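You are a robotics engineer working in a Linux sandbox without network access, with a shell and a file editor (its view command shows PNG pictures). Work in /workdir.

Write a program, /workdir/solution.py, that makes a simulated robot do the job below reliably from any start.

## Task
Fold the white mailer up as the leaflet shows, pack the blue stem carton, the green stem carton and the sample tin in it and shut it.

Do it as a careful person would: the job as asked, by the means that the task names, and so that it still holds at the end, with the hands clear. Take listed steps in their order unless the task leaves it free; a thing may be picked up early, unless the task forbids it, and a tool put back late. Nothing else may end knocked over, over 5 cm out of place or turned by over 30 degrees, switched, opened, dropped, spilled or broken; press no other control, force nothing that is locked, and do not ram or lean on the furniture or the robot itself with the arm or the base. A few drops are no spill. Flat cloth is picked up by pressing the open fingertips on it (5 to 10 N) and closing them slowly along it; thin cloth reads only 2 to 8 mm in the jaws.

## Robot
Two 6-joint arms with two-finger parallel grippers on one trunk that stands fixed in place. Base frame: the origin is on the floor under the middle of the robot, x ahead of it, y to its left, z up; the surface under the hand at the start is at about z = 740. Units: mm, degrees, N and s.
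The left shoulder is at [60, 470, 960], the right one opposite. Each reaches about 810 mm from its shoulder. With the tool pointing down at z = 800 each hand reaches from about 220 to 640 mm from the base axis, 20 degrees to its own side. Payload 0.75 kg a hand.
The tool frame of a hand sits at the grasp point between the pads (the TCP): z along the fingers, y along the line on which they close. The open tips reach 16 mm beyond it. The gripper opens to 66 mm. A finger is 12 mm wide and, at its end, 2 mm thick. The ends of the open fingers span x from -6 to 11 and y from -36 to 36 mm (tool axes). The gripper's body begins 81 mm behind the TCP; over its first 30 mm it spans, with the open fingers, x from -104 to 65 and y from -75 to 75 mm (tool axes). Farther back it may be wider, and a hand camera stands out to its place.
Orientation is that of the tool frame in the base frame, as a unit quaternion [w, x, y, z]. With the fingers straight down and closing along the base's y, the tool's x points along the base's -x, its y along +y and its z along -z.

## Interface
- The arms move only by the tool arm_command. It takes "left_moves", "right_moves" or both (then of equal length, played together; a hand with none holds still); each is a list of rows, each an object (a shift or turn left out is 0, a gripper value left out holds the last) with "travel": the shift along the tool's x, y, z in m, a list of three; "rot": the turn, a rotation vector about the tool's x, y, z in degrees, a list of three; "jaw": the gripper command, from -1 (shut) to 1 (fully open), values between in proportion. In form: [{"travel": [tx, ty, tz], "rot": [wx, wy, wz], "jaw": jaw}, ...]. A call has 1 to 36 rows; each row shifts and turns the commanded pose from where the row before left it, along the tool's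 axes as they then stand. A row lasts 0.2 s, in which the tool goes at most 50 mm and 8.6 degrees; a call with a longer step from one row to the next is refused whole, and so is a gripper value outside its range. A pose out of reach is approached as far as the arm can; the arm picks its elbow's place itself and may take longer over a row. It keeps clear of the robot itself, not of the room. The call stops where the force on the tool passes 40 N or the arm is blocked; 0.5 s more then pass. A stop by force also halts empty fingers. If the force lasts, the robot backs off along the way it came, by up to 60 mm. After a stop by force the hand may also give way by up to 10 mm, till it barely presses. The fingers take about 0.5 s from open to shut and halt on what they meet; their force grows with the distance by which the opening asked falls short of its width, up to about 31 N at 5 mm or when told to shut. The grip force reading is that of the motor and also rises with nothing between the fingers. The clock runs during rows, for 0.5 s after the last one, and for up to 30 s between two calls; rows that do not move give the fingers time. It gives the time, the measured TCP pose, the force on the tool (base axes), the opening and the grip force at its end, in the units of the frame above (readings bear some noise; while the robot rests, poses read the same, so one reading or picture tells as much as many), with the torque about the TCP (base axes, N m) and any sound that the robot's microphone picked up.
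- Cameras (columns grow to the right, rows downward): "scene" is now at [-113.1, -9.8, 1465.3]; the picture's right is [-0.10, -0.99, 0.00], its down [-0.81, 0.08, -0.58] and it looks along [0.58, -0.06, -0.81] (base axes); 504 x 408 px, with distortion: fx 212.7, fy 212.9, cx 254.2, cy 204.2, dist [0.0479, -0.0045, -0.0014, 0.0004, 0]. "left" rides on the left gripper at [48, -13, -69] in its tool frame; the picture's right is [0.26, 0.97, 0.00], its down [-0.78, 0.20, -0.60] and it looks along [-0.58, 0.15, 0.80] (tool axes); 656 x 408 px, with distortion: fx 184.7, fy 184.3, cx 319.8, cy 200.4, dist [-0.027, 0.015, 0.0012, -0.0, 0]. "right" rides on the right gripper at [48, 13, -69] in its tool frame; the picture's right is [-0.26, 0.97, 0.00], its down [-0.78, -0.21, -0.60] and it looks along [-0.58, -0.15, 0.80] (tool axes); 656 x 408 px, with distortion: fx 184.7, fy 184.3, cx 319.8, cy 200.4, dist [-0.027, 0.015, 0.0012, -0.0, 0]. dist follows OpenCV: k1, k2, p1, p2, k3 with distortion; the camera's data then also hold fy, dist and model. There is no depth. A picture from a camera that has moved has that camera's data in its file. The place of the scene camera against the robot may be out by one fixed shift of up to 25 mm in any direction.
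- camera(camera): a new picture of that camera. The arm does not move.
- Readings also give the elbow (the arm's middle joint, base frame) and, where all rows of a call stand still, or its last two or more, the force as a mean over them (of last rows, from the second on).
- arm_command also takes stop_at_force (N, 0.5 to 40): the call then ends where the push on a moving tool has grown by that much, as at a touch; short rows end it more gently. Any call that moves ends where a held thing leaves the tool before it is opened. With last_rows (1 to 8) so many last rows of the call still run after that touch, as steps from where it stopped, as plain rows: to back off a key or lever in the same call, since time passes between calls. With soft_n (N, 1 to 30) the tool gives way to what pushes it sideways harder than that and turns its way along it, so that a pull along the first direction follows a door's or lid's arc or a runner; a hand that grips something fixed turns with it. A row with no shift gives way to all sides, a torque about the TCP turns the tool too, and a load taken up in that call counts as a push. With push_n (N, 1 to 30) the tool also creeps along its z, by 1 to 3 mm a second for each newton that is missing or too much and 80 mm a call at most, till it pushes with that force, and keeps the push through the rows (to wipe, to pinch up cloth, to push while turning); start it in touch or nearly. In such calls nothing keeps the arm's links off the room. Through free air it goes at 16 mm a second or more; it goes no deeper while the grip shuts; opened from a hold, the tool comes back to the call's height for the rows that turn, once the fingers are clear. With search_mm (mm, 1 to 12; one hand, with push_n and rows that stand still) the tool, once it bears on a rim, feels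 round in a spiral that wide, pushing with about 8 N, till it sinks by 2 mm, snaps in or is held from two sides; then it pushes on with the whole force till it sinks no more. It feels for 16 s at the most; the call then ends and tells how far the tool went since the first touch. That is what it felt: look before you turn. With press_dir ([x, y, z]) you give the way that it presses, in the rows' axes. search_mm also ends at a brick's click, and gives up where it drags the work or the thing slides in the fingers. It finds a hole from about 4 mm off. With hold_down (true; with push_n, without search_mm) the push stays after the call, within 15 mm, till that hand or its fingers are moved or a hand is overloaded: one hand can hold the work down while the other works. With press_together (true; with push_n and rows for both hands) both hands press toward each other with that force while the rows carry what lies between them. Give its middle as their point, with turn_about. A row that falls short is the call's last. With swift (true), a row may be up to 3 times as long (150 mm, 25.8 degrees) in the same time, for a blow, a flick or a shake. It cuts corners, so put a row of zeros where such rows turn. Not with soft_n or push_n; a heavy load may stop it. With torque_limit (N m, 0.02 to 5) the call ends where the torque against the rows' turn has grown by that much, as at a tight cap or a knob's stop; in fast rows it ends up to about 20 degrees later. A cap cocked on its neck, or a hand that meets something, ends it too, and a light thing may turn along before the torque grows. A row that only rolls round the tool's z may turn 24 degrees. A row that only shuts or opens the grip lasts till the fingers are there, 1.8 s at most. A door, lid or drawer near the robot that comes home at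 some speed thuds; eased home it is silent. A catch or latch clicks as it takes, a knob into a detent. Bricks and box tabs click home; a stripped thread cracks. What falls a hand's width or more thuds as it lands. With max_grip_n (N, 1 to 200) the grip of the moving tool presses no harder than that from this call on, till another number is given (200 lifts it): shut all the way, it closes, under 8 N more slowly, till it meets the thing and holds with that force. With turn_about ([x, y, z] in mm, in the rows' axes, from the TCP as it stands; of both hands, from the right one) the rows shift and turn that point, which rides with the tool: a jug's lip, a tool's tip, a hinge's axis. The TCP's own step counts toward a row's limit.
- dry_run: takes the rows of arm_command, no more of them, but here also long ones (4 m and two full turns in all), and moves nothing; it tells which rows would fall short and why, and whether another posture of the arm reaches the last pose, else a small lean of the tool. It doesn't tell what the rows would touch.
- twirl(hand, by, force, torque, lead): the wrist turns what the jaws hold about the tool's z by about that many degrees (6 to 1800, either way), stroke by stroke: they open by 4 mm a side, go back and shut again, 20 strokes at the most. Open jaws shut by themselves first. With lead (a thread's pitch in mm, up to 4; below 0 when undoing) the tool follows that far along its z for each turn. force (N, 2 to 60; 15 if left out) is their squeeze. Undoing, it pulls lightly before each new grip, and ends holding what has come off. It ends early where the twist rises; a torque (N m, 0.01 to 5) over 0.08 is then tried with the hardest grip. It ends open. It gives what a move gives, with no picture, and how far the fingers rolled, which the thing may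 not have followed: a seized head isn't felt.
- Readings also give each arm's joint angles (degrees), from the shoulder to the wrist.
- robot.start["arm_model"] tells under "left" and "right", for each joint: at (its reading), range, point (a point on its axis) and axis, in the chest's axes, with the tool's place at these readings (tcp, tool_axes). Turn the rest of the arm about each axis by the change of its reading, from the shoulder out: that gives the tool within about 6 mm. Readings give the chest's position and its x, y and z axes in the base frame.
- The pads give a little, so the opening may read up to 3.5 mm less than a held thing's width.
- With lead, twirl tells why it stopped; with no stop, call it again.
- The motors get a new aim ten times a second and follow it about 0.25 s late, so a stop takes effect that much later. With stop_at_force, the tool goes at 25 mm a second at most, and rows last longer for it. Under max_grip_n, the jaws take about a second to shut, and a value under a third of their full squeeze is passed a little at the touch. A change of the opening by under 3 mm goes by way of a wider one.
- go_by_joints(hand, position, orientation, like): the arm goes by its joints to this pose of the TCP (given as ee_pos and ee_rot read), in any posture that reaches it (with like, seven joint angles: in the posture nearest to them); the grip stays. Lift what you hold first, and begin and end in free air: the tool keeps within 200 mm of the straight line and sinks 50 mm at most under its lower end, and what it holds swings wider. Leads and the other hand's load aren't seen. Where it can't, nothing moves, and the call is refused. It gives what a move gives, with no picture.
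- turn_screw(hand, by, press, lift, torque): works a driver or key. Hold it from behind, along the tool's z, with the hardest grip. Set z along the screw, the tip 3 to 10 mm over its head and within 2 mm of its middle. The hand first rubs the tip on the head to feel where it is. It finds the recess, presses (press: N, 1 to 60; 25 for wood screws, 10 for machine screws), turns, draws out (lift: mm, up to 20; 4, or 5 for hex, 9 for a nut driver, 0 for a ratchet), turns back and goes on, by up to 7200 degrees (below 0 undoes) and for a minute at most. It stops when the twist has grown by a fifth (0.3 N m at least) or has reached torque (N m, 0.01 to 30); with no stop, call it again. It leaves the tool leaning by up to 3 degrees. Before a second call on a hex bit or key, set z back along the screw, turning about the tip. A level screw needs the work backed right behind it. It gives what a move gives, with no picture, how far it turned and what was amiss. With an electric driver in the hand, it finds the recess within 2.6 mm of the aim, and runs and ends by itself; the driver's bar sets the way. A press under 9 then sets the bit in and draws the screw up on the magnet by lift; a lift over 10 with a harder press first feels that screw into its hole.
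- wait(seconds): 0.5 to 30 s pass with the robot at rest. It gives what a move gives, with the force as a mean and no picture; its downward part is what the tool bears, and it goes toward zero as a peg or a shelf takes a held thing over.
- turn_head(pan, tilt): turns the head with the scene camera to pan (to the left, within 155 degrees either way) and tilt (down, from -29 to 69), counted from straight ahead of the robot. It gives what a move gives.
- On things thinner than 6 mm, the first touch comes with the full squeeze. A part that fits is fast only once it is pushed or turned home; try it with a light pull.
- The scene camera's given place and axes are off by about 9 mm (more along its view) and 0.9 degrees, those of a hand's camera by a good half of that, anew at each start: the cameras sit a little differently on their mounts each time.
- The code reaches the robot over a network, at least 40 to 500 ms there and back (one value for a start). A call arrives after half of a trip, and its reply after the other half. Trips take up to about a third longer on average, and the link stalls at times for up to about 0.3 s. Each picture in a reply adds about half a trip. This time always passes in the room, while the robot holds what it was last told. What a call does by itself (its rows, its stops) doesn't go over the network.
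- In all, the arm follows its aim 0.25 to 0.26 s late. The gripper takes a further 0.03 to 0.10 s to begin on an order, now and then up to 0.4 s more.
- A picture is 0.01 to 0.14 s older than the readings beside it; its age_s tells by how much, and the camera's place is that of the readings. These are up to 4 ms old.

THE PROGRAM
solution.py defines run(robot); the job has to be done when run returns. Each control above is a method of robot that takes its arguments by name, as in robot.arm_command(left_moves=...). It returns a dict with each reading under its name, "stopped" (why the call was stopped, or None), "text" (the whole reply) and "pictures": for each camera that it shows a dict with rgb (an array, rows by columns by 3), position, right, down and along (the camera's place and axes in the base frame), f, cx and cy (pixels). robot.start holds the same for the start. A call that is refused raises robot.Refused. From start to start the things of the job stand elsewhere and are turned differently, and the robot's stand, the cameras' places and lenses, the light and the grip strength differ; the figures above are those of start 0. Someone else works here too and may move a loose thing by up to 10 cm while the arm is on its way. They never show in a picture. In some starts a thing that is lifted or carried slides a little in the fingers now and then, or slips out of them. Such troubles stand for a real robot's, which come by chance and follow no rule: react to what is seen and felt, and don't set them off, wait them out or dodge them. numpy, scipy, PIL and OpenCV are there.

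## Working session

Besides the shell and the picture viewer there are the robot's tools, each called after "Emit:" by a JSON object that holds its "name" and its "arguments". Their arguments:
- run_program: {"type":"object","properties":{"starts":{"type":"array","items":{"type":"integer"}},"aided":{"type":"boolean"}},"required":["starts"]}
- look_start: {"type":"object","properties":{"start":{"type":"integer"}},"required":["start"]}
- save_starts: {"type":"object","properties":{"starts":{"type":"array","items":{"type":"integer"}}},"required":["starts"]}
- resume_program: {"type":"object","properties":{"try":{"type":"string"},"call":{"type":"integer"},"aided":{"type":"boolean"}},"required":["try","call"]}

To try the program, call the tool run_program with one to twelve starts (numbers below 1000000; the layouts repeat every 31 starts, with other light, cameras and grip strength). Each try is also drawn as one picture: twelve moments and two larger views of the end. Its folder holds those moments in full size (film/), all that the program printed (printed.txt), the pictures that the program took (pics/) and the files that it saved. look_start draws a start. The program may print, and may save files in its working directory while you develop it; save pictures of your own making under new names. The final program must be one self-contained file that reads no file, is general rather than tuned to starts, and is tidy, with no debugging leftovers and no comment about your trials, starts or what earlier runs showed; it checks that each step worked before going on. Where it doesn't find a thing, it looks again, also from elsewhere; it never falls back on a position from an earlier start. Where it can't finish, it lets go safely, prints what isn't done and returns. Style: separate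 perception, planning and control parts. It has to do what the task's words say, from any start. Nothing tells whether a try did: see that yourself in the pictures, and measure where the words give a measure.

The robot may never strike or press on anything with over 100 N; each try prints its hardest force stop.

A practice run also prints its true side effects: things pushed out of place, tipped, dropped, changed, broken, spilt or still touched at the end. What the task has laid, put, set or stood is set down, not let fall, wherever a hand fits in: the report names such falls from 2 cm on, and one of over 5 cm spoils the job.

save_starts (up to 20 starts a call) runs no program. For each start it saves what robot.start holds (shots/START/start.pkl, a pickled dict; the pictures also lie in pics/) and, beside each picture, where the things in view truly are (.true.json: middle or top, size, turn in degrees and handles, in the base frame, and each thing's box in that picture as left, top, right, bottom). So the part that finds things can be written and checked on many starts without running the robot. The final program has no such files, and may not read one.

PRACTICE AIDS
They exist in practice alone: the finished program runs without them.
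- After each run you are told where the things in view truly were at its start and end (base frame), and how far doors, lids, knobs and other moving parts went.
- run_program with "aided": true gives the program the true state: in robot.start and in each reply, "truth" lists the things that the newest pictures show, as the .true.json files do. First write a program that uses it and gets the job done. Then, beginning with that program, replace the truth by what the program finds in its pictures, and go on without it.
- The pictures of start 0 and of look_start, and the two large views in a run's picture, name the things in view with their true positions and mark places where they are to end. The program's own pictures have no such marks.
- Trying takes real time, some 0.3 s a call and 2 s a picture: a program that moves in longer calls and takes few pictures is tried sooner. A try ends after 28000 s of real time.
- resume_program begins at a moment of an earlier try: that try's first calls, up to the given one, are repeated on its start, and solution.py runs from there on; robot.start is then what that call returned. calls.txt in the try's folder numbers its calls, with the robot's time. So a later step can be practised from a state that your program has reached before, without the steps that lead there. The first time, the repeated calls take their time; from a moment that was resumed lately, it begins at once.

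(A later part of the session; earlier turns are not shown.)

```bash
cd /workdir && cat src/70_job.py
```

```text
# ======================================================================
# The job: its steps
# ======================================================================


class Job:
    """The steps of the leaflet; each is repeated until the cameras show that it has worked."""

    def __init__(self, robot):
        self.work = Workplace(robot)
        self.hands = self.work.hands
        self.troubles = StepFailed, robot.Refused
        self.locked = set()

    @property
    def mailer(self):
        return self.work.mailer

    def steps(self):
        """What each step is for, the test of it, and the action with its arguments."""
        def folded(name, angle):
            return lambda: self.mailer[name] >= angle

        def packed(thing):
            return lambda: thing.place is not None and lies_clear_inside(self.mailer, thing)

        work = self.work
        yield "find the mailer", lambda: self.mailer is not None, work.calibrate
        for thing in work.things:
            yield f"put the {thing.name} aside", functools.partial(self.is_aside, thing), self.put_aside, thing
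        yield "lay the blank straight", self.is_home, self.slide_blank
        for wall in ("back", "front"):
            yield f"raise the {wall} wall", folded(wall, 37), self.raise_wall, wall
        for wall in ("back", "front"):
            yield f"stand the {wall} wall up", folded(wall, 84), self.crease_wall, wall
        for side in ("right", "left"):
            for wall in ("back", "front"):
                yield f"fold the {side} {wall} ear in", folded(f"{side} {wall} ear", 72), self.fold_ear, side, wall
            yield f"lock the {side} side wall", functools.partial(self.locked.__contains__, side), self.close_side, side
        yield "bend the lid back", lambda: self.mailer["lid"] < -37, self.bend_lid_back
        first, second, tin = work.things
        yield f"pack the {first.name}", packed(first), self.pack, first
        yield f"push the {first.name} to the back", functools.partial(self.is_at_back, first), self.push_to_back, first
        for thing in (second, tin):
            yield f"pack the {thing.name}", packed(thing), self.pack, thing
        yield "crease the tuck flap", lambda: self.mailer["tuck"] > 62 and self.mailer["lid"] > -12, self.crease_tuck
        for side in HANDS:
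            yield f"fold the {side} wing in", folded(f"{side} wing", 85), self.fold_wing, side
        yield "shut the lid", folded("lid", 87), self.shut_lid

    def do(self, what, is_done, action, *arguments):
        for _ in range(ATTEMPTS):
            if is_done():
                return
            try:
                action(*arguments)
            except self.troubles as trouble:
                print(f"Trouble while trying to {what}: {trouble}")
                self.recover()
        if not is_done():
            raise StepFailed(f"{ATTEMPTS} attempts were not enough")

    def free_hands(self):
        """Let go of everything and take the hands away."""
        for hand in sorted(HANDS, key=lambda hand: self.work.holds[hand] is not None):
            with contextlib.suppress(*self.troubles):
                self.work.let_go(hand)
                arm = self.hands[hand]
                if distance(arm.goal_pose, parking_pose(hand)) > 20:
                    self.hands.grip(hand, arm.opening + 10, max_grip_n=200)
                    self.work.back_off(hand, 70)
            with contextlib.suppress(*self.troubles):
                if self.mailer is not None:
                    self.work.park(hand)

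    def recover(self):
        """After a mishap: take the hands away and look at the whole mailer afresh."""
        self.free_hands()
        if self.mailer is not None:
            with contextlib.suppress(*self.troubles):
                self.work.look("scene")
                for hand in HANDS:
                    self.work.approach(hand, shifted(viewpoint(self.mailer, hand), 30 * UP), FULL_OPENING)
                loose = [name for name in CREASES if "wing" in name or name.split()[0] not in self.locked]
                self.work.look(*HANDS, "scene", expect={name: (-45, self.mailer[name], 105) for name in loose if "top" not in name})

    # ---- making room

    def is_aside(self, thing):
        return thing.place is not None and not is_in_the_way(self.mailer, thing.block())

    def put_aside(self, thing):
        work = self.work
        if thing.place is None:
            work.search(thing)
        if not self.is_aside(thing):
            hand = work.pick_up(thing)
            work.carry(hand, thing, waiting_place(self.mailer, thing, work.blocks(thing)), thing.width + 20)

    def is_home(self):
        return distance(self.mailer.frame, Mailer(HOME).frame) < 6 and abs(self.mailer["yaw"] - HOME["yaw"]) < 2

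    def slide_blank(self):
        """Draw the flat blank over the table under the fingertips of both hands."""
        work, hands = self.work, self.hands
        for _ in range(4):
            spots = {hand: sliding_pose(self.mailer, hand, hands[hand].model.shoulder) for hand in HANDS}
            for hand in HANDS:
                if distance(hands[hand].goal_pose, shifted(spots[hand], 60 * UP)) > 45:
                    work.approach(hand, shifted(spots[hand], 60 * UP), 30)
            motion = next_slide(self.mailer, work.blocks()).frame @ inverse(self.mailer.frame)
            hands.follow({hand: [shifted(spots[hand], 7 * UP)] for hand in HANDS}, opening=30)
            hands.follow({hand: [spots[hand]] for hand in HANDS}, pace=3, push=-4 * UP)
            hands.follow({hand: [motion @ spots[hand]] for hand in HANDS}, pace=6, push=-4 * UP)
            hands.follow({hand: [shifted(motion @ spots[hand], height * UP) for height in (15, 60)] for hand in HANDS},
                         opening=[30, FULL_OPENING])
            work.look("scene")
            if self.is_home():
                return

    # ---- front and back walls

    def raise_wall(self, wall):
        """Curl a wall's ear up, slide a finger under it to the wall, and lift the wall."""
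        work, hands, ear, way = self.work, self.hands, f"right {wall} ear", WAY[wall]
        work.hold_down("left", *{"back": ((5, 5), (27.3, -54.5, 125.5)), "front": ((10, 6), (36.9, 0, 180))}[wall])
        work.brace("left")
        for _ in range(4):
            if self.mailer[ear] < 6.5 and self.mailer[wall] < 10:
                work.lift_edge("right", ear, (135.1, way * 75), *((44, 11) if self.mailer[ear] < 2.5 else (34, 6)))
                work.withdraw("right", 70)
                work.look("right", expect={ear: (-1, 8, 30)})
        if self.mailer[ear] < 6.5 and self.mailer[wall] < 10:
            return
        mailer, y, inward = self.mailer, WEDGE_Y[wall], -self.mailer.frame[:3, 0]
        work.approach("right", wedging(mailer, 145, way * 88, 40), FULL_OPENING)
        hands.move("right", wedging(mailer, 142, way * 88, 8))
        hands.move("right", wedging(mailer, 141, way * 88, 1.5), pace=3)
        hands.settle("right", 1.5)
        hands.move("right", wedging(mailer, 122, way * 90, 2), pace=4)
        if (hands["right"].goal_pose - hands["right"].pose)[:3, 3] @ inward < 8:
            hands.move("right", wedging(mailer, 100, y, 2.5), wedging(mailer, 80, y, 2.5), wedging(mailer, 73, y, 3),
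                       pace=4, push=[0 * UP, 0 * UP, 2 * UP + 4 * inward])
            x = np.clip((inverse(mailer.frame) @ hands["right"].pose)[0, 3] + 14, 72, 78)
            angles = angles_between(15, 100)
            pushes = [folding_force(mailer.changed({wall: angle}), wall, wall, (x, y)) + (x - 72) * inward for angle in angles]
            hands.move("right", *[prying(mailer, wall, angle, x) for angle in angles], pace=3, push=pushes)
            hands.rest(SETTING_TIME)
            hands.move("right", *[prying(mailer, wall, angle, 72) for angle in angles_between(100, 45)], pace=6)
        work.back_off("right", 90)
        work.inspect("right", {wall: (-1, 50, 75), ear: (-1, 16, 35)})

    def crease_wall(self, wall):
        """Lay a wall nearly flat on the floor, so that it springs back to upright."""
        work, hands = self.work, self.hands
        work.hold_down("left", (145, 0), (40, 0, 180), height=60)
        stroke = wall_stroke(self.mailer, wall)
        if wall == "back":
            path, pushes = laying_back_wall(self.mailer)
            work.approach("right", shifted(path[0], 60 * self.mailer.frame[:3, 0] + 30 * UP), 0)
            hands.move("right", path[0])
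            hands.move("right", *path, pace=7, push=pushes)
            self.flatten(stroke)
            hands.move("right", *path[::-1][:6], pace=15)
            work.back_off("right", 60)
        else:
            start = stroke.pose(self.mailer[wall] - 8)
            work.approach("right", shifted(start, 100 * UP), 0)
            hands.move("right", start)
            work.push_round(stroke, self.mailer[wall], 140, pace=3)
            work.ease_off(stroke, self.flatten(stroke), 80)
            work.withdraw("right", 110)
        other = "front" if wall == "back" else "back"
        expect = {wall: (30, 91, 110), other: (30, self.mailer[other], 105)}
        expect.update({f"{side} {wall} ear": (-55, -20, 25) for side in HANDS})
        work.mailer = self.mailer.changed({name: likely for name, (_, likely, _) in expect.items()})
        work.approach("right", viewpoint(self.mailer, "right"), FULL_OPENING)
        work.look(*HANDS, "scene", expect=expect)

    def flatten(self, stroke):
        """Press a wall down step by step, as its crease gives way; tell the angle last aimed at."""
        arm = self.hands[stroke.hand]
        for angle in (145, 148, 150, 152, 153, 154, 156, 158, 160):
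            self.hands.move(stroke.hand, stroke.pose(angle), pace=1, push=-12 * UP)
            if wall_angle(self.mailer, stroke.name, arm.pose) > 150:
                break
        self.hands.rest(SETTING_TIME)
        return angle

    # ---- ears and side walls

    def hold_for_side(self, side):
        if OTHER[side] in self.locked:
            self.work.hold_by_side(OTHER[side])
        else:
            self.work.hold_down(OTHER[side], (52, -12), (26, -15, 90), 30, 170)

    def loose_walls(self):
        return {} if self.locked else {wall: (55, self.mailer[wall], 105) for wall in WAY}

    def fold_ear(self, side, wall):
        work, name = self.work, f"{side} {wall} ear"
        if work.holds[side] is not None:
            work.approach(side, viewpoint(self.mailer, side), FULL_OPENING)
            work.look(side, "scene", expect={f"{side} {each} ear": (-55, self.mailer[f"{side} {each} ear"], 30) for each in WAY})
        self.hold_for_side(side)
        farthest = {"back": 141, "front": 150}[wall] + 5 * (self.mailer[name] > 40)
        work.crease(ear_stroke(self.mailer, side, wall), 14, farthest, 65)
        work.inspect(side, {name: (-45, 87, 115), **self.loose_walls()})

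    def right_walls(self, side):
        """Push the front and back walls upright where they lean outward."""
        work, mailer = self.work, self.mailer
        leaning_walls = [wall for wall in ("back", "front") if mailer[wall] < 86]
        for wall in leaning_walls:
            start = righting(mailer, side, wall, mailer[wall], 8)
            work.approach(side, backed(start, 60), 0)
            self.hands.move(side, start)
            self.hands.move(side, *[righting(mailer, side, wall, angle) for angle in angles_between(mailer[wall], 97)], pace=6)
            self.hands.rest(1)
            self.hands.move(side, righting(mailer, side, wall, 80, 8), backed(start, 60), pace=8)
            work.mailer = self.mailer.changed({wall: 89})
        if leaning_walls:
            work.approach(side, viewpoint(self.mailer, side), FULL_OPENING)
            work.look(side, "scene", expect={wall: (60, self.mailer[wall], 105) for wall in WAY})

    def close_side(self, side):
        """Lift a side, roll its inner wall over the ears and rock it until its tabs click home."""
        work, outer = self.work, f"{side} outer"
        self.hold_for_side(side)
        self.right_walls(side)
        work.brace(OTHER[side])
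        for _ in range(3):
            if self.mailer[outer] < 28:
                work.lift_edge(side, outer, (SIDE[side] * 220, 0), 80, 8)
                self.hands.move(side, shifted(self.hands[side].goal_pose, 20 * UP + 70 * SIDE[side] * self.mailer.frame[:3, 0]))
                work.inspect(side, {outer: (-1, 33, 65)})
        if self.mailer[outer] >= 28:
            self.roll_side(side)
            self.lock_side(side)

    def roll_side(self, side):
        work, hands, mailer = self.work, self.hands, self.mailer
        outer, hem = mailer[f"{side} outer"], mailer[f"{side} top"] + mailer[f"{side} inner"]
        if hem < 70:
            start = hooking_side(mailer, side, outer, 12)
            path = [hooking_side(mailer, side, angle, 1) for angle in angles_between(outer, 75, 12)]
        else:
            start = shifted(rolling(mailer, side, outer - 8, hem)[0], 3 * UP)
            path = [rolling(mailer, side, angle, hem)[0] for angle in angles_between(outer, 80, 12)]
        work.approach(side, shifted(start, 70 * UP), FULL_OPENING)
        hands.move(side, start)
        hands.move(side, *path, rolling(mailer, side, 90, hem + 10)[0], pace=5)
        hems = [angle for angle in range(30, 131, 20) if angle > hem + 10] + [150]
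        poses, openings = zip(*[rolling(mailer, side, 90, angle) for angle in hems])
        hands.move(side, *poses, pace=3, opening=openings, push=[rolling_force(mailer, side, angle) for angle in hems])

    def lock_side(self, side):
        work, hands, clicks = self.work, self.hands, self.hands.clicks
        hands.move(side, clamping_side(self.mailer, side, 76, 6), pace=3, opening=[30])
        hands.move(side, clamping_side(self.mailer, side, 85, 3), pace=1.5, opening=[0])
        hands.grip(side, 0)
        for tilt in (-5, 3, -5, 3, -6, 5, -7, 6):
            if hands.clicks < clicks + 2:
                hands.move(side, clamping_side(self.mailer, side, 85, tilt))
        hands.move(side, clamping_side(self.mailer, side, 85, 0))
        hands.close_gently(side, 30)
        work.withdraw(side, 110)
        outer, top, inner = (90, 81, 98) if hands.clicks > clicks else (58, 52, 52)
        work.mailer = self.mailer.changed({f"{side} top": top, f"{side} back ear": 90, f"{side} front ear": 90})
        work.inspect(side, {f"{side} outer": (30, outer, 95), f"{side} inner": (0, inner, 105)})
        if self.mailer[f"{side} outer"] > 84 and self.mailer[f"{side} top"] + self.mailer[f"{side} inner"] > 170:
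            self.locked.add(side)

    # ---- packing

    def bend_lid_back(self):
        """The upright lid would stand in the way of a hand that reaches to the floor."""
        self.work.hold_by_side("right")
        self.work.crease(lid_back_stroke(self.mailer, "left"), 8, -76, -32)
        self.work.inspect("left", {"lid": (-70, -46, 10)})

    def pack(self, thing):
        """The cartons go side by side on the floor, and the tin goes on top of them."""
        work = self.work
        if thing.place is None:
            work.search(thing)
        work.park(OTHER[work.nearest_hand(thing.place[:3, 3])])
        hand = work.pick_up(thing)
        work.look("scene")
        first, second, _ = work.things
        if thing.colour is None:
            x, y, _ = apply(inverse(self.mailer.frame), (first.place + second.place)[:3, 3] / 2)
            spot = np.clip(x, -20, 20), np.clip(y, 0, 8), HALF_THICK + first.height
        else:
            spot = 0, 2 if thing is first else -8, HALF_THICK
        work.carry(hand, thing, self.mailer.frame @ pose(spot), thing.width + 5)

    def is_at_back(self, carton):
        return apply(inverse(self.mailer.frame), carton.block())[:, 1].min() > FLOOR_Y - carton.width - 6

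    def push_to_back(self, carton):
        def at(y, z):
            return self.mailer.frame @ pose((x, y, z), turn(X_AXIS * 8) @ leaning("left", GRASP_LEAN, 0, 0))

        work, hands = self.work, self.hands
        corners = apply(inverse(self.mailer.frame), carton.block())
        x, near, far = corners[:, 0].mean(), max(corners[:, 1].min() - 8, -24), FLOOR_Y - carton.width - 5
        work.approach("left", at(near, 90), 0)
        hands.move("left", at(near, 30))
        hands.settle("left", 1.5)
        hands.move("left", at(near, 10), at(far, 10), pace=4)
        hands.settle("left", 1.5, 1)
        hands.move("left", at(far - 6, 12), at(0, 100), pace=15)
        hands.grip("left", FULL_OPENING)
        work.look("left", "scene")
        work.spot("left", carton, self.mailer.frame[:3, 3], carton.place[2, 3])

    # ---- shutting

    def crease_tuck(self):
        """Pinch the tuck flap from the side, stand the lid up by it and fold it over."""
        work, hands = self.work, self.hands
        work.hold_by_front("right")
        mailer, lid, tuck = self.mailer, self.mailer["lid"], self.mailer["tuck"]
        work.approach("left", pinching_tuck(mailer, "left", lid, tuck, -30), 50)
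        hands.move("left", pinching_tuck(mailer, "left", lid, tuck))
        hands.settle("left")
        hands.close_gently("left", 0)
        states = [(angle, tuck) for angle in angles_between(lid, 4)] + [(4, angle) for angle in angles_between(tuck, 135)]
        hands.move("left", *[pinching_tuck(mailer, "left", *state) for state in states + [(10, 135), (16, 135)]], pace=5)
        hands.rest(SETTING_TIME)
        states = [(8, 135)] + [(1, angle) for angle in angles_between(135, 80)]
        hands.move("left", *[pinching_tuck(mailer, "left", *state) for state in states], pace=6)
        hands.close_gently("left", 36)
        work.back_off("left", 80)
        work.inspect("left", {"tuck": (-5, 77, 105), "lid": (-50, 0, 25)})

    def fold_wing(self, side):
        work, name = self.work, f"{side} wing"
        if work.holds[side] is not None:
            work.approach(side, viewpoint(self.mailer, side), FULL_OPENING)
        work.hold_by_front(OTHER[side])
        work.crease(wing_stroke(self.mailer, side), 16, 141 + 7 * (self.mailer[name] > 40), 60)
        work.inspect(side, {name: (-5, 88, 115), "lid": (-25, self.mailer["lid"], 25)})

    def shut_lid(self):
        """Lower the lid, bend the tuck flap in behind the front wall and press the lid home."""
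        work, hands = self.work, self.hands
        work.hold_by_side("left", (84, 0), (30, 0, 270), 0)
        if self.mailer["lid"] < 40:
            work.crease(lid_down_stroke(self.mailer, "right"), 6, 78, 35)
            work.inspect("right", {"lid": (-10, 46, 92)})
        if self.mailer["lid"] < 40:
            return
        mailer = self.mailer
        start = straddling(mailer, "right", mailer["lid"], mailer["tuck"], 34, 12)[0]
        work.approach("right", backed(start, 70), FULL_OPENING)
        hands.move("right", backed(start, 3))
        hands.settle("right")
        for state in ((50, 95, 34, 14), (51, 108, 34, 16), (52, 118, 34, 18), (58, 116, 33, 20), (63, 113, 30, 22), (68, 109, 25, 22)):
            target, opening, push = straddling(mailer, "right", *state)
            hands.move("right", target, pace=2.5, push=push, opening=[opening])
        for angle, push in ((72, 4), (80, 5), (86, 6), (90, 8)):
            hands.move("right", pressing_lid(mailer, "right", angle, 50), pace=2.5, push=-push * UP, opening=[50])
        hands.rest(SETTING_TIME)
        work.withdraw("right", 150)
        work.inspect("right", {"lid": (30, 91, 93), "tuck": (65, 88, 105)})


def run(robot):
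    job = Job(robot)
    steps = list(job.steps())
    try:
        while steps:
            job.do(*steps[0])
            steps.pop(0)
        print("The mailer is folded, packed and shut.")
    except StepFailed as trouble:
        print(f"Stopped, since {trouble}. Not done: " + "; ".join(step[0] for step in steps) + ".")
    finally:
        job.free_hands()
```

```bash
cd /workdir && cat src/00_head.py src/10_card.py src/15_things.py src/40_control.py
```

```text
"""Fold the white mailer, pack two stem cartons and a tin in it, and shut it.

The file has five parts: models (the card and the arms), perception, control,
planning, and the job itself.  Lengths are in mm, angles in degrees, forces in N.
"""
import contextlib
import copy
import functools
import re

import cv2
import numpy as np
from scipy.ndimage import gaussian_filter, gaussian_filter1d, map_coordinates
from scipy.optimize import least_squares
from scipy.spatial import ConvexHull
from scipy.spatial.distance import cdist
from scipy.spatial.transform import Rotation

TABLE_Z = 740.0
TABLE_CORNERS = (200.0, -640.0), (720.0, 260.0)
STAND_X, STAND_Z = 200.0, 833.0  # the upper front edge of the robot's own stand
HANDS = ("left", "right")
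OTHER = {"left": "right", "right": "left"}
X_AXIS, Y_AXIS, UP = np.eye(3)
RAD = np.pi / 180
ATTEMPTS = 5


class StepFailed(Exception):
    """A step of the job could not be done."""


def unit(v):
    v = np.asarray(v, float)
    return v / np.maximum(np.linalg.norm(v, axis=-1, keepdims=True), 1e-9)


def dot(a, b):
    return (a * b).sum(-1)


def turn(vector):
    """Rotation matrix of a rotation vector in degrees."""
    return cv2.Rodrigues(np.asarray(vector, float) * RAD)[0]


def turn_vector(matrix):
    return Rotation.from_matrix(matrix).as_rotvec() / RAD


def pose(position=(0, 0, 0), rotation=np.eye(3)):
    result = np.eye(4)
    result[:3, :3], result[:3, 3] = rotation, position
    return result


def inverse(frame):
    return pose(-frame[:3, 3] @ frame[:3, :3], frame[:3, :3].T)


def apply(frame, points):
    return np.asarray(points, float) @ frame[:3, :3].T + frame[:3, 3]


def nudged(frame, step):
    """The frame shifted by step[:3] and turned in place by step[3:]."""
    return pose(frame[:3, 3] + step[:3], turn(step[3:]) @ frame[:3, :3])


def difference(frame, other):
    """The step that nudges `other` onto `frame`."""
    return np.r_[frame[:3, 3] - other[:3, 3], turn_vector(frame[:3, :3] @ other[:3, :3].T)]


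def shifted(frame, shift):
    return pose(frame[:3, 3] + shift, frame[:3, :3])


def backed(frame, length):
    return shifted(frame, -length * frame[:3, 2])


def distance(frame, other):
    return np.linalg.norm((frame - other)[:3, 3])


def heading(angle):
    return np.array([np.cos(angle * RAD), np.sin(angle * RAD), 0.0])


def bearing(vector):
    return np.arctan2(vector[1], vector[0]) / RAD


def blend(table, key):
    """A table's value at a key, interpolated between its entries."""
    keys = sorted(table)
    return np.apply_along_axis(lambda values: np.interp(key, keys, values), 0, [table[each] for each in keys])[()]


def wrapped(angle, period=360.0):
    return (angle + period / 2) % period - period / 2


def cuboid(xs, ys, zs):
    return np.array([(x, y, z) for x in xs for y in ys for z in zs], float)


def filled(block, count):
    """Points on the lines between all corners of a block."""
    share = np.linspace(0, 1, count)[:, None, None, None]
    return np.unique((share * block[:, None] + (1 - share) * block[None]).reshape(-1, 3).round(3), axis=0)
# ======================================================================
# Models: the mailer
# ======================================================================
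# The mailer's frame lies in the middle of its floor: x to the right, y toward
# the lid, z up.  Outlines and creases are given on the flat blank.

HALF_THICK = 1.5
FLOOR_X, FLOOR_Y, WALL = 88.3, 54.0, 63.0
EAR_X, INNER_X, LID_X = 84.8, 81.6, 77.0
LID_LENGTH, TUCK_LENGTH, INNER_LENGTH = 105.3, 57.0, 61.8
CREASE_STRENGTH = 1.8  # N mm of torque for each mm of a crease
SETTING_TIME = 4.0  # seconds for which a fold is held to take
SIDE = {"left": -1, "right": 1}


class Panel:
    """A rigid panel that turns about its crease with its parent; 90 is folded."""

    def __init__(self, parent, pivot, axis, outline):
        self.parent = parent
        self.pivot, self.axis = np.r_[pivot, 0.0], np.r_[axis, 0.0]
        outline = np.array(outline, float)
        anticlockwise = cv2.contourArea(outline.astype(np.float32), True) > 0
        self.outline = outline if anticlockwise else outline[::-1]
        hull = cv2.convexHull(self.outline.astype(np.float32))[:, 0].astype(float)
        self.normals = unit(np.roll(hull, -1, 0) - hull)[:, ::-1] * (1, -1)
        self.offsets = (self.normals * hull).sum(1)

    def outside_by(self, points):
        return (points[..., :2] @ self.normals.T - self.offsets).max(-1)


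def build_panels():
    def both_halves(half):
        return half + [(-x, y) for x, y in reversed(half)]

    lid_y = FLOOR_Y + WALL
    tuck_y = lid_y + LID_LENGTH
    panels = {
        "floor": Panel(None, (0, 0), (0, 0), both_halves([(FLOOR_X, -FLOOR_Y), (FLOOR_X, FLOOR_Y)])),
        "front": Panel("floor", (0, -FLOOR_Y), (-1, 0), both_halves(
            [(3.5, -107), (8.5, -111), (10.5, -117), (EAR_X, -117), (EAR_X, -FLOOR_Y)])),
        "back": Panel("floor", (0, FLOOR_Y), (1, 0), both_halves([(EAR_X, FLOOR_Y), (EAR_X, lid_y)])),
        "lid": Panel("back", (0, lid_y), (1, 0), both_halves([(LID_X, lid_y), (LID_X, tuck_y)])),
        "tuck": Panel("lid", (0, tuck_y), (1, 0), both_halves(
            [(73, tuck_y), (72.3, 262), (65.6, 273.6), (55, 279.2)])),
    }
    ear = [(EAR_X, 57.2), (131, 57.2), (135.1, 61), (135.1, 99.2), (110, 113.7), (EAR_X, 115.3)]
    wing = [(LID_X, 119), (88, 121.7), (100, 127.9), (111, 137.1), (122, 150.3), (131.2, 164),
            (131.2, 196.8), (LID_X, 215.4)]
    strips = [("outer", "floor", FLOOR_X, 55.6, 151.5, 55.6), ("top", "outer", 151.5, 51.8, 158.2, 51.6),
              ("inner", "top", 158.2, 51.6, 220.0, 48.7)]
    for side, sign in SIDE.items():
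        axis = (0, -sign)
        for wall, way in (("front", -1), ("back", 1)):
            panels[f"{side} {wall} ear"] = Panel(wall, (sign * EAR_X, 0), axis, np.multiply(ear, (sign, way)))
        panels[f"{side} wing"] = Panel("lid", (sign * LID_X, 0), axis, np.multiply(wing, (sign, 1)))
        for name, parent, x0, y0, x1, y1 in strips:
            outline = np.multiply([(x0, -y0), (x1, -y1), (x1, y1), (x0, y0)], (sign, 1))
            parent = parent if parent == "floor" else f"{side} {parent}"
            panels[f"{side} {name}"] = Panel(parent, (sign * x0, 0), axis, outline)
    return panels


PANELS = build_panels()
SLOTS = [np.array([(-2.3, -11.2), (-2.3, 11.2), (2.3, 11.2), (2.3, -11.2)]) + (x, y)
         for x in (-81.9, 81.9) for y in (-28.4, 28.4)]
PLACE = ("x", "y", "z", "roll", "pitch", "yaw")
CREASES = tuple(PANELS)[1:]
FREEDOMS = PLACE + CREASES


class Mailer(dict):
    """Where the mailer lies and how far each of its creases is folded."""

    def __init__(self, values=()):
        super().__init__(dict.fromkeys(FREEDOMS, 0.0), z=TABLE_Z + HALF_THICK)
        self.update(values)

    def changed(self, values):
        return Mailer({**self, **values})

    @property
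    def frame(self):
        rotation = turn((self["roll"], self["pitch"], 0)) @ turn(UP * self["yaw"])
        return pose((self["x"], self["y"], self["z"]), rotation)

    def panel_frames(self):
        """For each panel, the map from the flat blank to the world."""
        frames = {"floor": self.frame}
        for name in CREASES:
            panel = PANELS[name]
            rotation = turn(panel.axis * self[name])
            frames[name] = frames[panel.parent] @ pose(panel.pivot - rotation @ panel.pivot, rotation)
        return frames
# ======================================================================
# Models: the things to pack
# ======================================================================


class Thing:
    """A carton or the tin; its place is the middle of its underside, with x along its length."""

    def __init__(self, name, size, colour=None):
        self.name, self.colour, self.place = name, colour, None
        self.length, self.width, self.height = size

    def block(self, place=None):
        if self.colour is None:
            corners = [heading(angle) * self.width / 2 + UP * z for angle in range(0, 360, 45) for z in (0, self.height)]
        else:
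            corners = cuboid((-0.5, 0.5), (-0.5, 0.5), (0, 1)) * (self.length, self.width, self.height)
        return apply(self.place if place is None else place, corners)


def things_to_pack():
    return [Thing("blue stem carton", (100, 34, 18), "blue"), Thing("green stem carton", (100, 34, 18), "green"),
            Thing("sample tin", (41, 41, 17))]
# ======================================================================
# Control: soft arms that follow paths of the true fingertips
# ======================================================================

JOINT_STIFFNESS = np.array([4.0, 4.6, 4.0, 0.8, 1.5, 0.5])  # N m per degree
FINEST_STEP = np.array([0.06, 0.1, 0.15, 0.3, 0.25, 0.5])  # degrees
TRIM_RANGE = np.array([10.0, 20.0, 5.0, 2.0, 2.0, 2.0])  # degrees of travel over which a trim fades
FINEST_JAW_STEP = 3.2
ROWS_PER_CALL = 36
FAST, STEADY, SLOW = 36.0, 12.0, 5.0  # mm per row


def reported_tool(reply, hand):
    w, x, y, z = reply[f"{hand}_ee_rot"]
    return pose(reply[f"{hand}_ee_pos"], Rotation.from_quat((x, y, z, w)).as_matrix())


def jaw_command(opening):
    return float(np.clip(2 * opening / FULL_OPENING - 1, -1, 1))


class Arm:
    """One arm's readings and commands; it aims ahead of the sag and friction of its joints."""

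    def __init__(self, hand, start):
        self.name = hand
        shoulder = np.add(start["chest position"], start["arm_model"][hand]["point"][1])
        mount = inverse(reported_tool(start, hand) @ TOOL_TO_TIP) @ reported_camera(start["pictures"][hand])
        self.model = ArmModel(shoulder, mount)
        self.mirror = np.sign(start["arm_model"][hand]["axis"][0][2])
        # How far each joint rests beyond its aim after it went down (first row) or up.
        self.lag_table = np.array([(0.18, 0.0, 0.55, 0.4, 0.45, 0.3), (-0.18, 0.5, -0.3, -0.2, -0.15, -0.3)])
        self.lag_samples = []
        self.read(start)
        self.restart()

    def read(self, reply):
        waist, shoulder, _, elbow, roll, pitch, twist = reply[f"{self.name}_joint angles"]
        joints = np.array([waist * self.mirror, shoulder, elbow - 90, roll * self.mirror, pitch, twist * self.mirror])
        hand, jacobian = self.model.jacobian(joints, 0 * self.model.errors)
        miss = difference(reported_tool(reply, self.name) @ TOOL_TO_TIP, hand)
        self.joints = joints + np.linalg.solve(jacobian.T @ jacobian + 4 * np.eye(6), jacobian.T @ miss)
        self.opening = reply[f"{self.name}_grip_width"]

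    def restart(self):
        """Take the measured pose as the commanded one, as the robot does after a stop."""
        self.aim, self.goal = self.joints.copy(), self.joints.copy()
        self.way, self.push, self.trim = np.zeros(6), np.zeros(3), np.zeros((2, 6))

    @property
    def pose(self):
        return self.model.hand(self.joints)

    @property
    def goal_pose(self):
        return self.model.hand(self.goal)

    def lifting_lag(self, joints):
        return np.array([0, 0.25 * self.model.weight_torques(joints)[1], 0, 0, 0, 0])

    def learn_lag(self):
        """Refine the lag table after a move through free air."""
        lag = self.joints - self.aim - self.lifting_lag(self.joints) * (self.way < 0)
        self.lag_samples = self.lag_samples or [self.lag_table.copy()] * 2
        self.lag_samples.append(np.where([self.way < -0.99, self.way > 0.99], lag, np.nan))
        middle = np.nanmedian(self.lag_samples, 0)
        self.lag_table = np.nanmean(np.clip(self.lag_samples, middle - 0.5, middle + 0.5), 0)

    def correction(self):
        """The command row that takes out what the last move through free air has missed."""
        wanted = self.goal
        jacobian = self.model.jacobian(wanted)[1] * np.repeat((1.0, 0.5), 3)[:, None]
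        miss = np.linalg.solve(jacobian.T @ jacobian + 2 * np.eye(6), jacobian.T @ jacobian @ (self.joints - wanted))
        self.trim += np.where([self.way < -0.99, self.way > 0.99], miss, 0)
        self.goal = np.where(np.abs(miss) > FINEST_STEP, wanted + miss, wanted)
        return self.row_to(self.aim_for(wanted, self.push))

    def aim_for(self, joints, push):
        """The aim that brings the arm to these joints while it pushes with a force."""
        self.way = np.clip(self.way + (joints - self.goal) / 0.08, -1, 1)
        self.trim *= np.exp(-np.abs(joints - self.goal) / TRIM_RANGE)
        down, up = self.lag_table + self.trim + (self.lifting_lag(joints), np.zeros(6))
        lag = (up + down) / 2 + self.way * (up - down) / 2
        torques = self.model.jacobian(joints)[1][:3].T @ push / RAD / 1000
        self.goal, self.push = joints, push
        return np.clip(joints - lag + torques / JOINT_STIFFNESS, *JOINT_RANGE.T)

    def rows_needed(self, aim):
        step = difference(self.model.tool_as_read(aim), self.model.tool_as_read(self.aim))
        return int(max(np.linalg.norm(step[:3]) / 46, np.linalg.norm(step[3:]) / 8)) + 1

    def row_to(self, aim):
        """A command row, with the aim that it ends at."""
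        step = inverse(self.model.tool_as_read(self.aim)) @ self.model.tool_as_read(aim)
        self.aim = aim
        return {"travel": (step[:3, 3] / 1000).tolist(), "rot": turn_vector(step[:3, :3]).tolist()}, aim

    def still_row(self, **orders):
        return orders, self.aim


class Hands:
    """Moves one hand or both along straight lines between poses."""

    def __init__(self, robot):
        self.robot = robot
        self.arms = {hand: Arm(hand, robot.start) for hand in HANDS}
        self.clicks = 0

    def __getitem__(self, hand):
        return self.arms[hand]

    def take(self, reply):
        for arm in self.arms.values():
            arm.read(reply)
        self.clicks += "".join(re.findall(r"heard: .*", reply["text"])).count("click")
        return reply

    def send(self, rows, **options):
        """Play rows for one hand or both.  Card that slides out of the jaws is no reason to give up."""
        done, count = 0, len(next(iter(rows.values())))
        while done < count:
            moves = {f"{hand}_moves": [row for row, _ in part[done:done + ROWS_PER_CALL]] for hand, part in rows.items()}
            reply = self.take(self.robot.arm_command(**moves, **options))
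            stopped = reply["stopped"]
            if stopped and "held thing" not in stopped:
                for arm in self.arms.values():
                    arm.restart()
                raise StepFailed("a hand met more force than it may")
            done = min(count, done + (int(re.search(r"row (\d+)", stopped)[1]) if stopped else ROWS_PER_CALL))
            if stopped or "out of reach" in reply["text"]:
                aims = {hand: part[done - 1][1] for hand, part in rows.items()}
                aims.update({hand: self[hand].aim for hand in HANDS if stopped and hand not in rows})
                for _ in range(3):
                    if all(self.aim_at(hand, aim) for hand, aim in aims.items()):
                        break

    def aim_at(self, hand, aim):
        """An absolute command, which makes the commanded pose known."""
        arm = self[hand]
        tool = arm.model.tool_as_read(aim)
        x, y, z, w = Rotation.from_matrix(tool[:3, :3]).as_quat().tolist()
        waist, shoulder, elbow, roll, pitch, twist = (aim * (arm.mirror, 1, 1, arm.mirror, 1, arm.mirror)).tolist()
        return not self.take(self.robot.go_by_joints(hand=hand, position=tool[:3, 3].tolist(), orientation=[w, x, y, z],
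                                                     like=[waist, shoulder, 0, elbow + 90, roll, pitch, twist]))["stopped"]

    def play(self, joint_paths, pushes=None, opening=None, **options):
        """Lead the hands through their lists of joints, with one opening or with one for each step."""
        rows = {hand: [] for hand in joint_paths}
        steps = list(zip(*joint_paths.values()))
        openings, ordered = np.broadcast_to(np.array(opening, float), len(steps)), np.inf
        for index, together in enumerate(steps):
            push = np.zeros(3) if pushes is None else pushes[index]
            aims = {hand: self[hand].aim_for(joints, push) for hand, joints in zip(rows, together)}
            count = max(self[hand].rows_needed(aim) for hand, aim in aims.items())
            for hand, aim in aims.items():
                rows[hand] += map(self[hand].row_to, np.linspace(self[hand].aim, aim, count + 1)[1:])
            if abs(openings[index] - ordered) > FINEST_JAW_STEP:
                ordered = openings[index]
                for hand in rows:
                    rows[hand][-count][0]["jaw"] = jaw_command(ordered)
        self.send(rows, **options)

    def follow(self, paths, pace=STEADY, push=(0, 0, 0), opening=None, **options):
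        """Lead the hands through their lists of poses; push and opening are given once or for each pose."""
        joint_paths = {hand: [self[hand].goal] for hand in paths}
        waypoints = list(zip(*paths.values()))
        first = self[next(iter(paths))]
        pushes, arrivals = [first.push], [0]
        for targets, force in zip(waypoints, np.broadcast_to(push, (len(waypoints), 3))):
            starts = [self[hand].model.hand(joint_paths[hand][-1]) for hand in paths]
            steps = [difference(target, start) for target, start in zip(targets, starts)]
            count = int(max(max(np.linalg.norm(step[:3]) / pace, np.linalg.norm(step[3:]) / 4.5) for step in steps)) + 1
            pushes += [pushes[-1] + (force - pushes[-1]) * min(1, index / min(count, 3)) for index in range(1, count + 1)]
            arrivals.append(arrivals[-1] + count)
            for hand, start, step in zip(paths, starts, steps):
                for index in range(1, count + 1):
                    joints = self[hand].model.solve(nudged(start, step * index / count), joint_paths[hand][-1])
                    if joints is None or ArmModel.margin(joints) < -1:
                        raise StepFailed(f"the {hand} hand cannot reach that far")
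                    joint_paths[hand].append(joints)
        if np.ndim(opening):
            opening = np.interp(np.arange(1, len(pushes)), arrivals, np.r_[first.opening, opening])
        self.play({hand: path[1:] for hand, path in joint_paths.items()}, pushes[1:], opening, **options)

    def move(self, hand, *poses, **options):
        self.follow({hand: poses}, **options)

    def swing(self, hand, route, opening=None):
        """Go through free air by way of the given postures."""
        self.play({hand: self[hand].model.joint_path(route, 28.0, 5.5)[1:] + [route[-1]] * 2}, opening=opening)
        self[hand].learn_lag()

    def settle(self, hand, tolerance=1.0, tries=3):
        """Correct a hand in free air until its fingertips are where they were sent."""
        arm = self[hand]
        for _ in range(tries):
            if np.linalg.norm(difference(arm.pose, arm.goal_pose)[:3]) > tolerance:
                self.send({hand: [arm.correction(), arm.still_row()]})

    def lean_on(self, hand, force):
        """Press with a steady force where the hand stands.  At rest the joints' friction fades."""
        arm = self[hand]
        arm.way, arm.trim = 0 * arm.way, 0 * arm.trim
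        self.play({hand: [arm.goal] * 5}, np.linspace(arm.push, force, 4)[[1, 2, 3, 3, 3]])

    def restart_at(self, hand, target):
        arm = self[hand]
        joints = arm.model.posture(target)
        way = np.sign(joints - arm.joints)
        self.aim_at(hand, joints)
        arm.restart()
        arm.aim, arm.way = joints, way

    def rest(self, seconds=0.5):
        self.take(self.robot.wait(seconds=seconds))

    def grip(self, hand, opening, **options):
        self.send({hand: [self[hand].still_row(jaw=jaw_command(opening)), self[hand].still_row()]}, **options)

    def close_gently(self, hand, opening):
        openings = np.linspace(self[hand].opening, opening, max(2, int(abs(self[hand].opening - opening) / 3.5) + 1))
        self.send({hand: [self[hand].still_row(jaw=jaw_command(value), travel=[0, 0, 1e-6]) for value in openings[1:]]})
```

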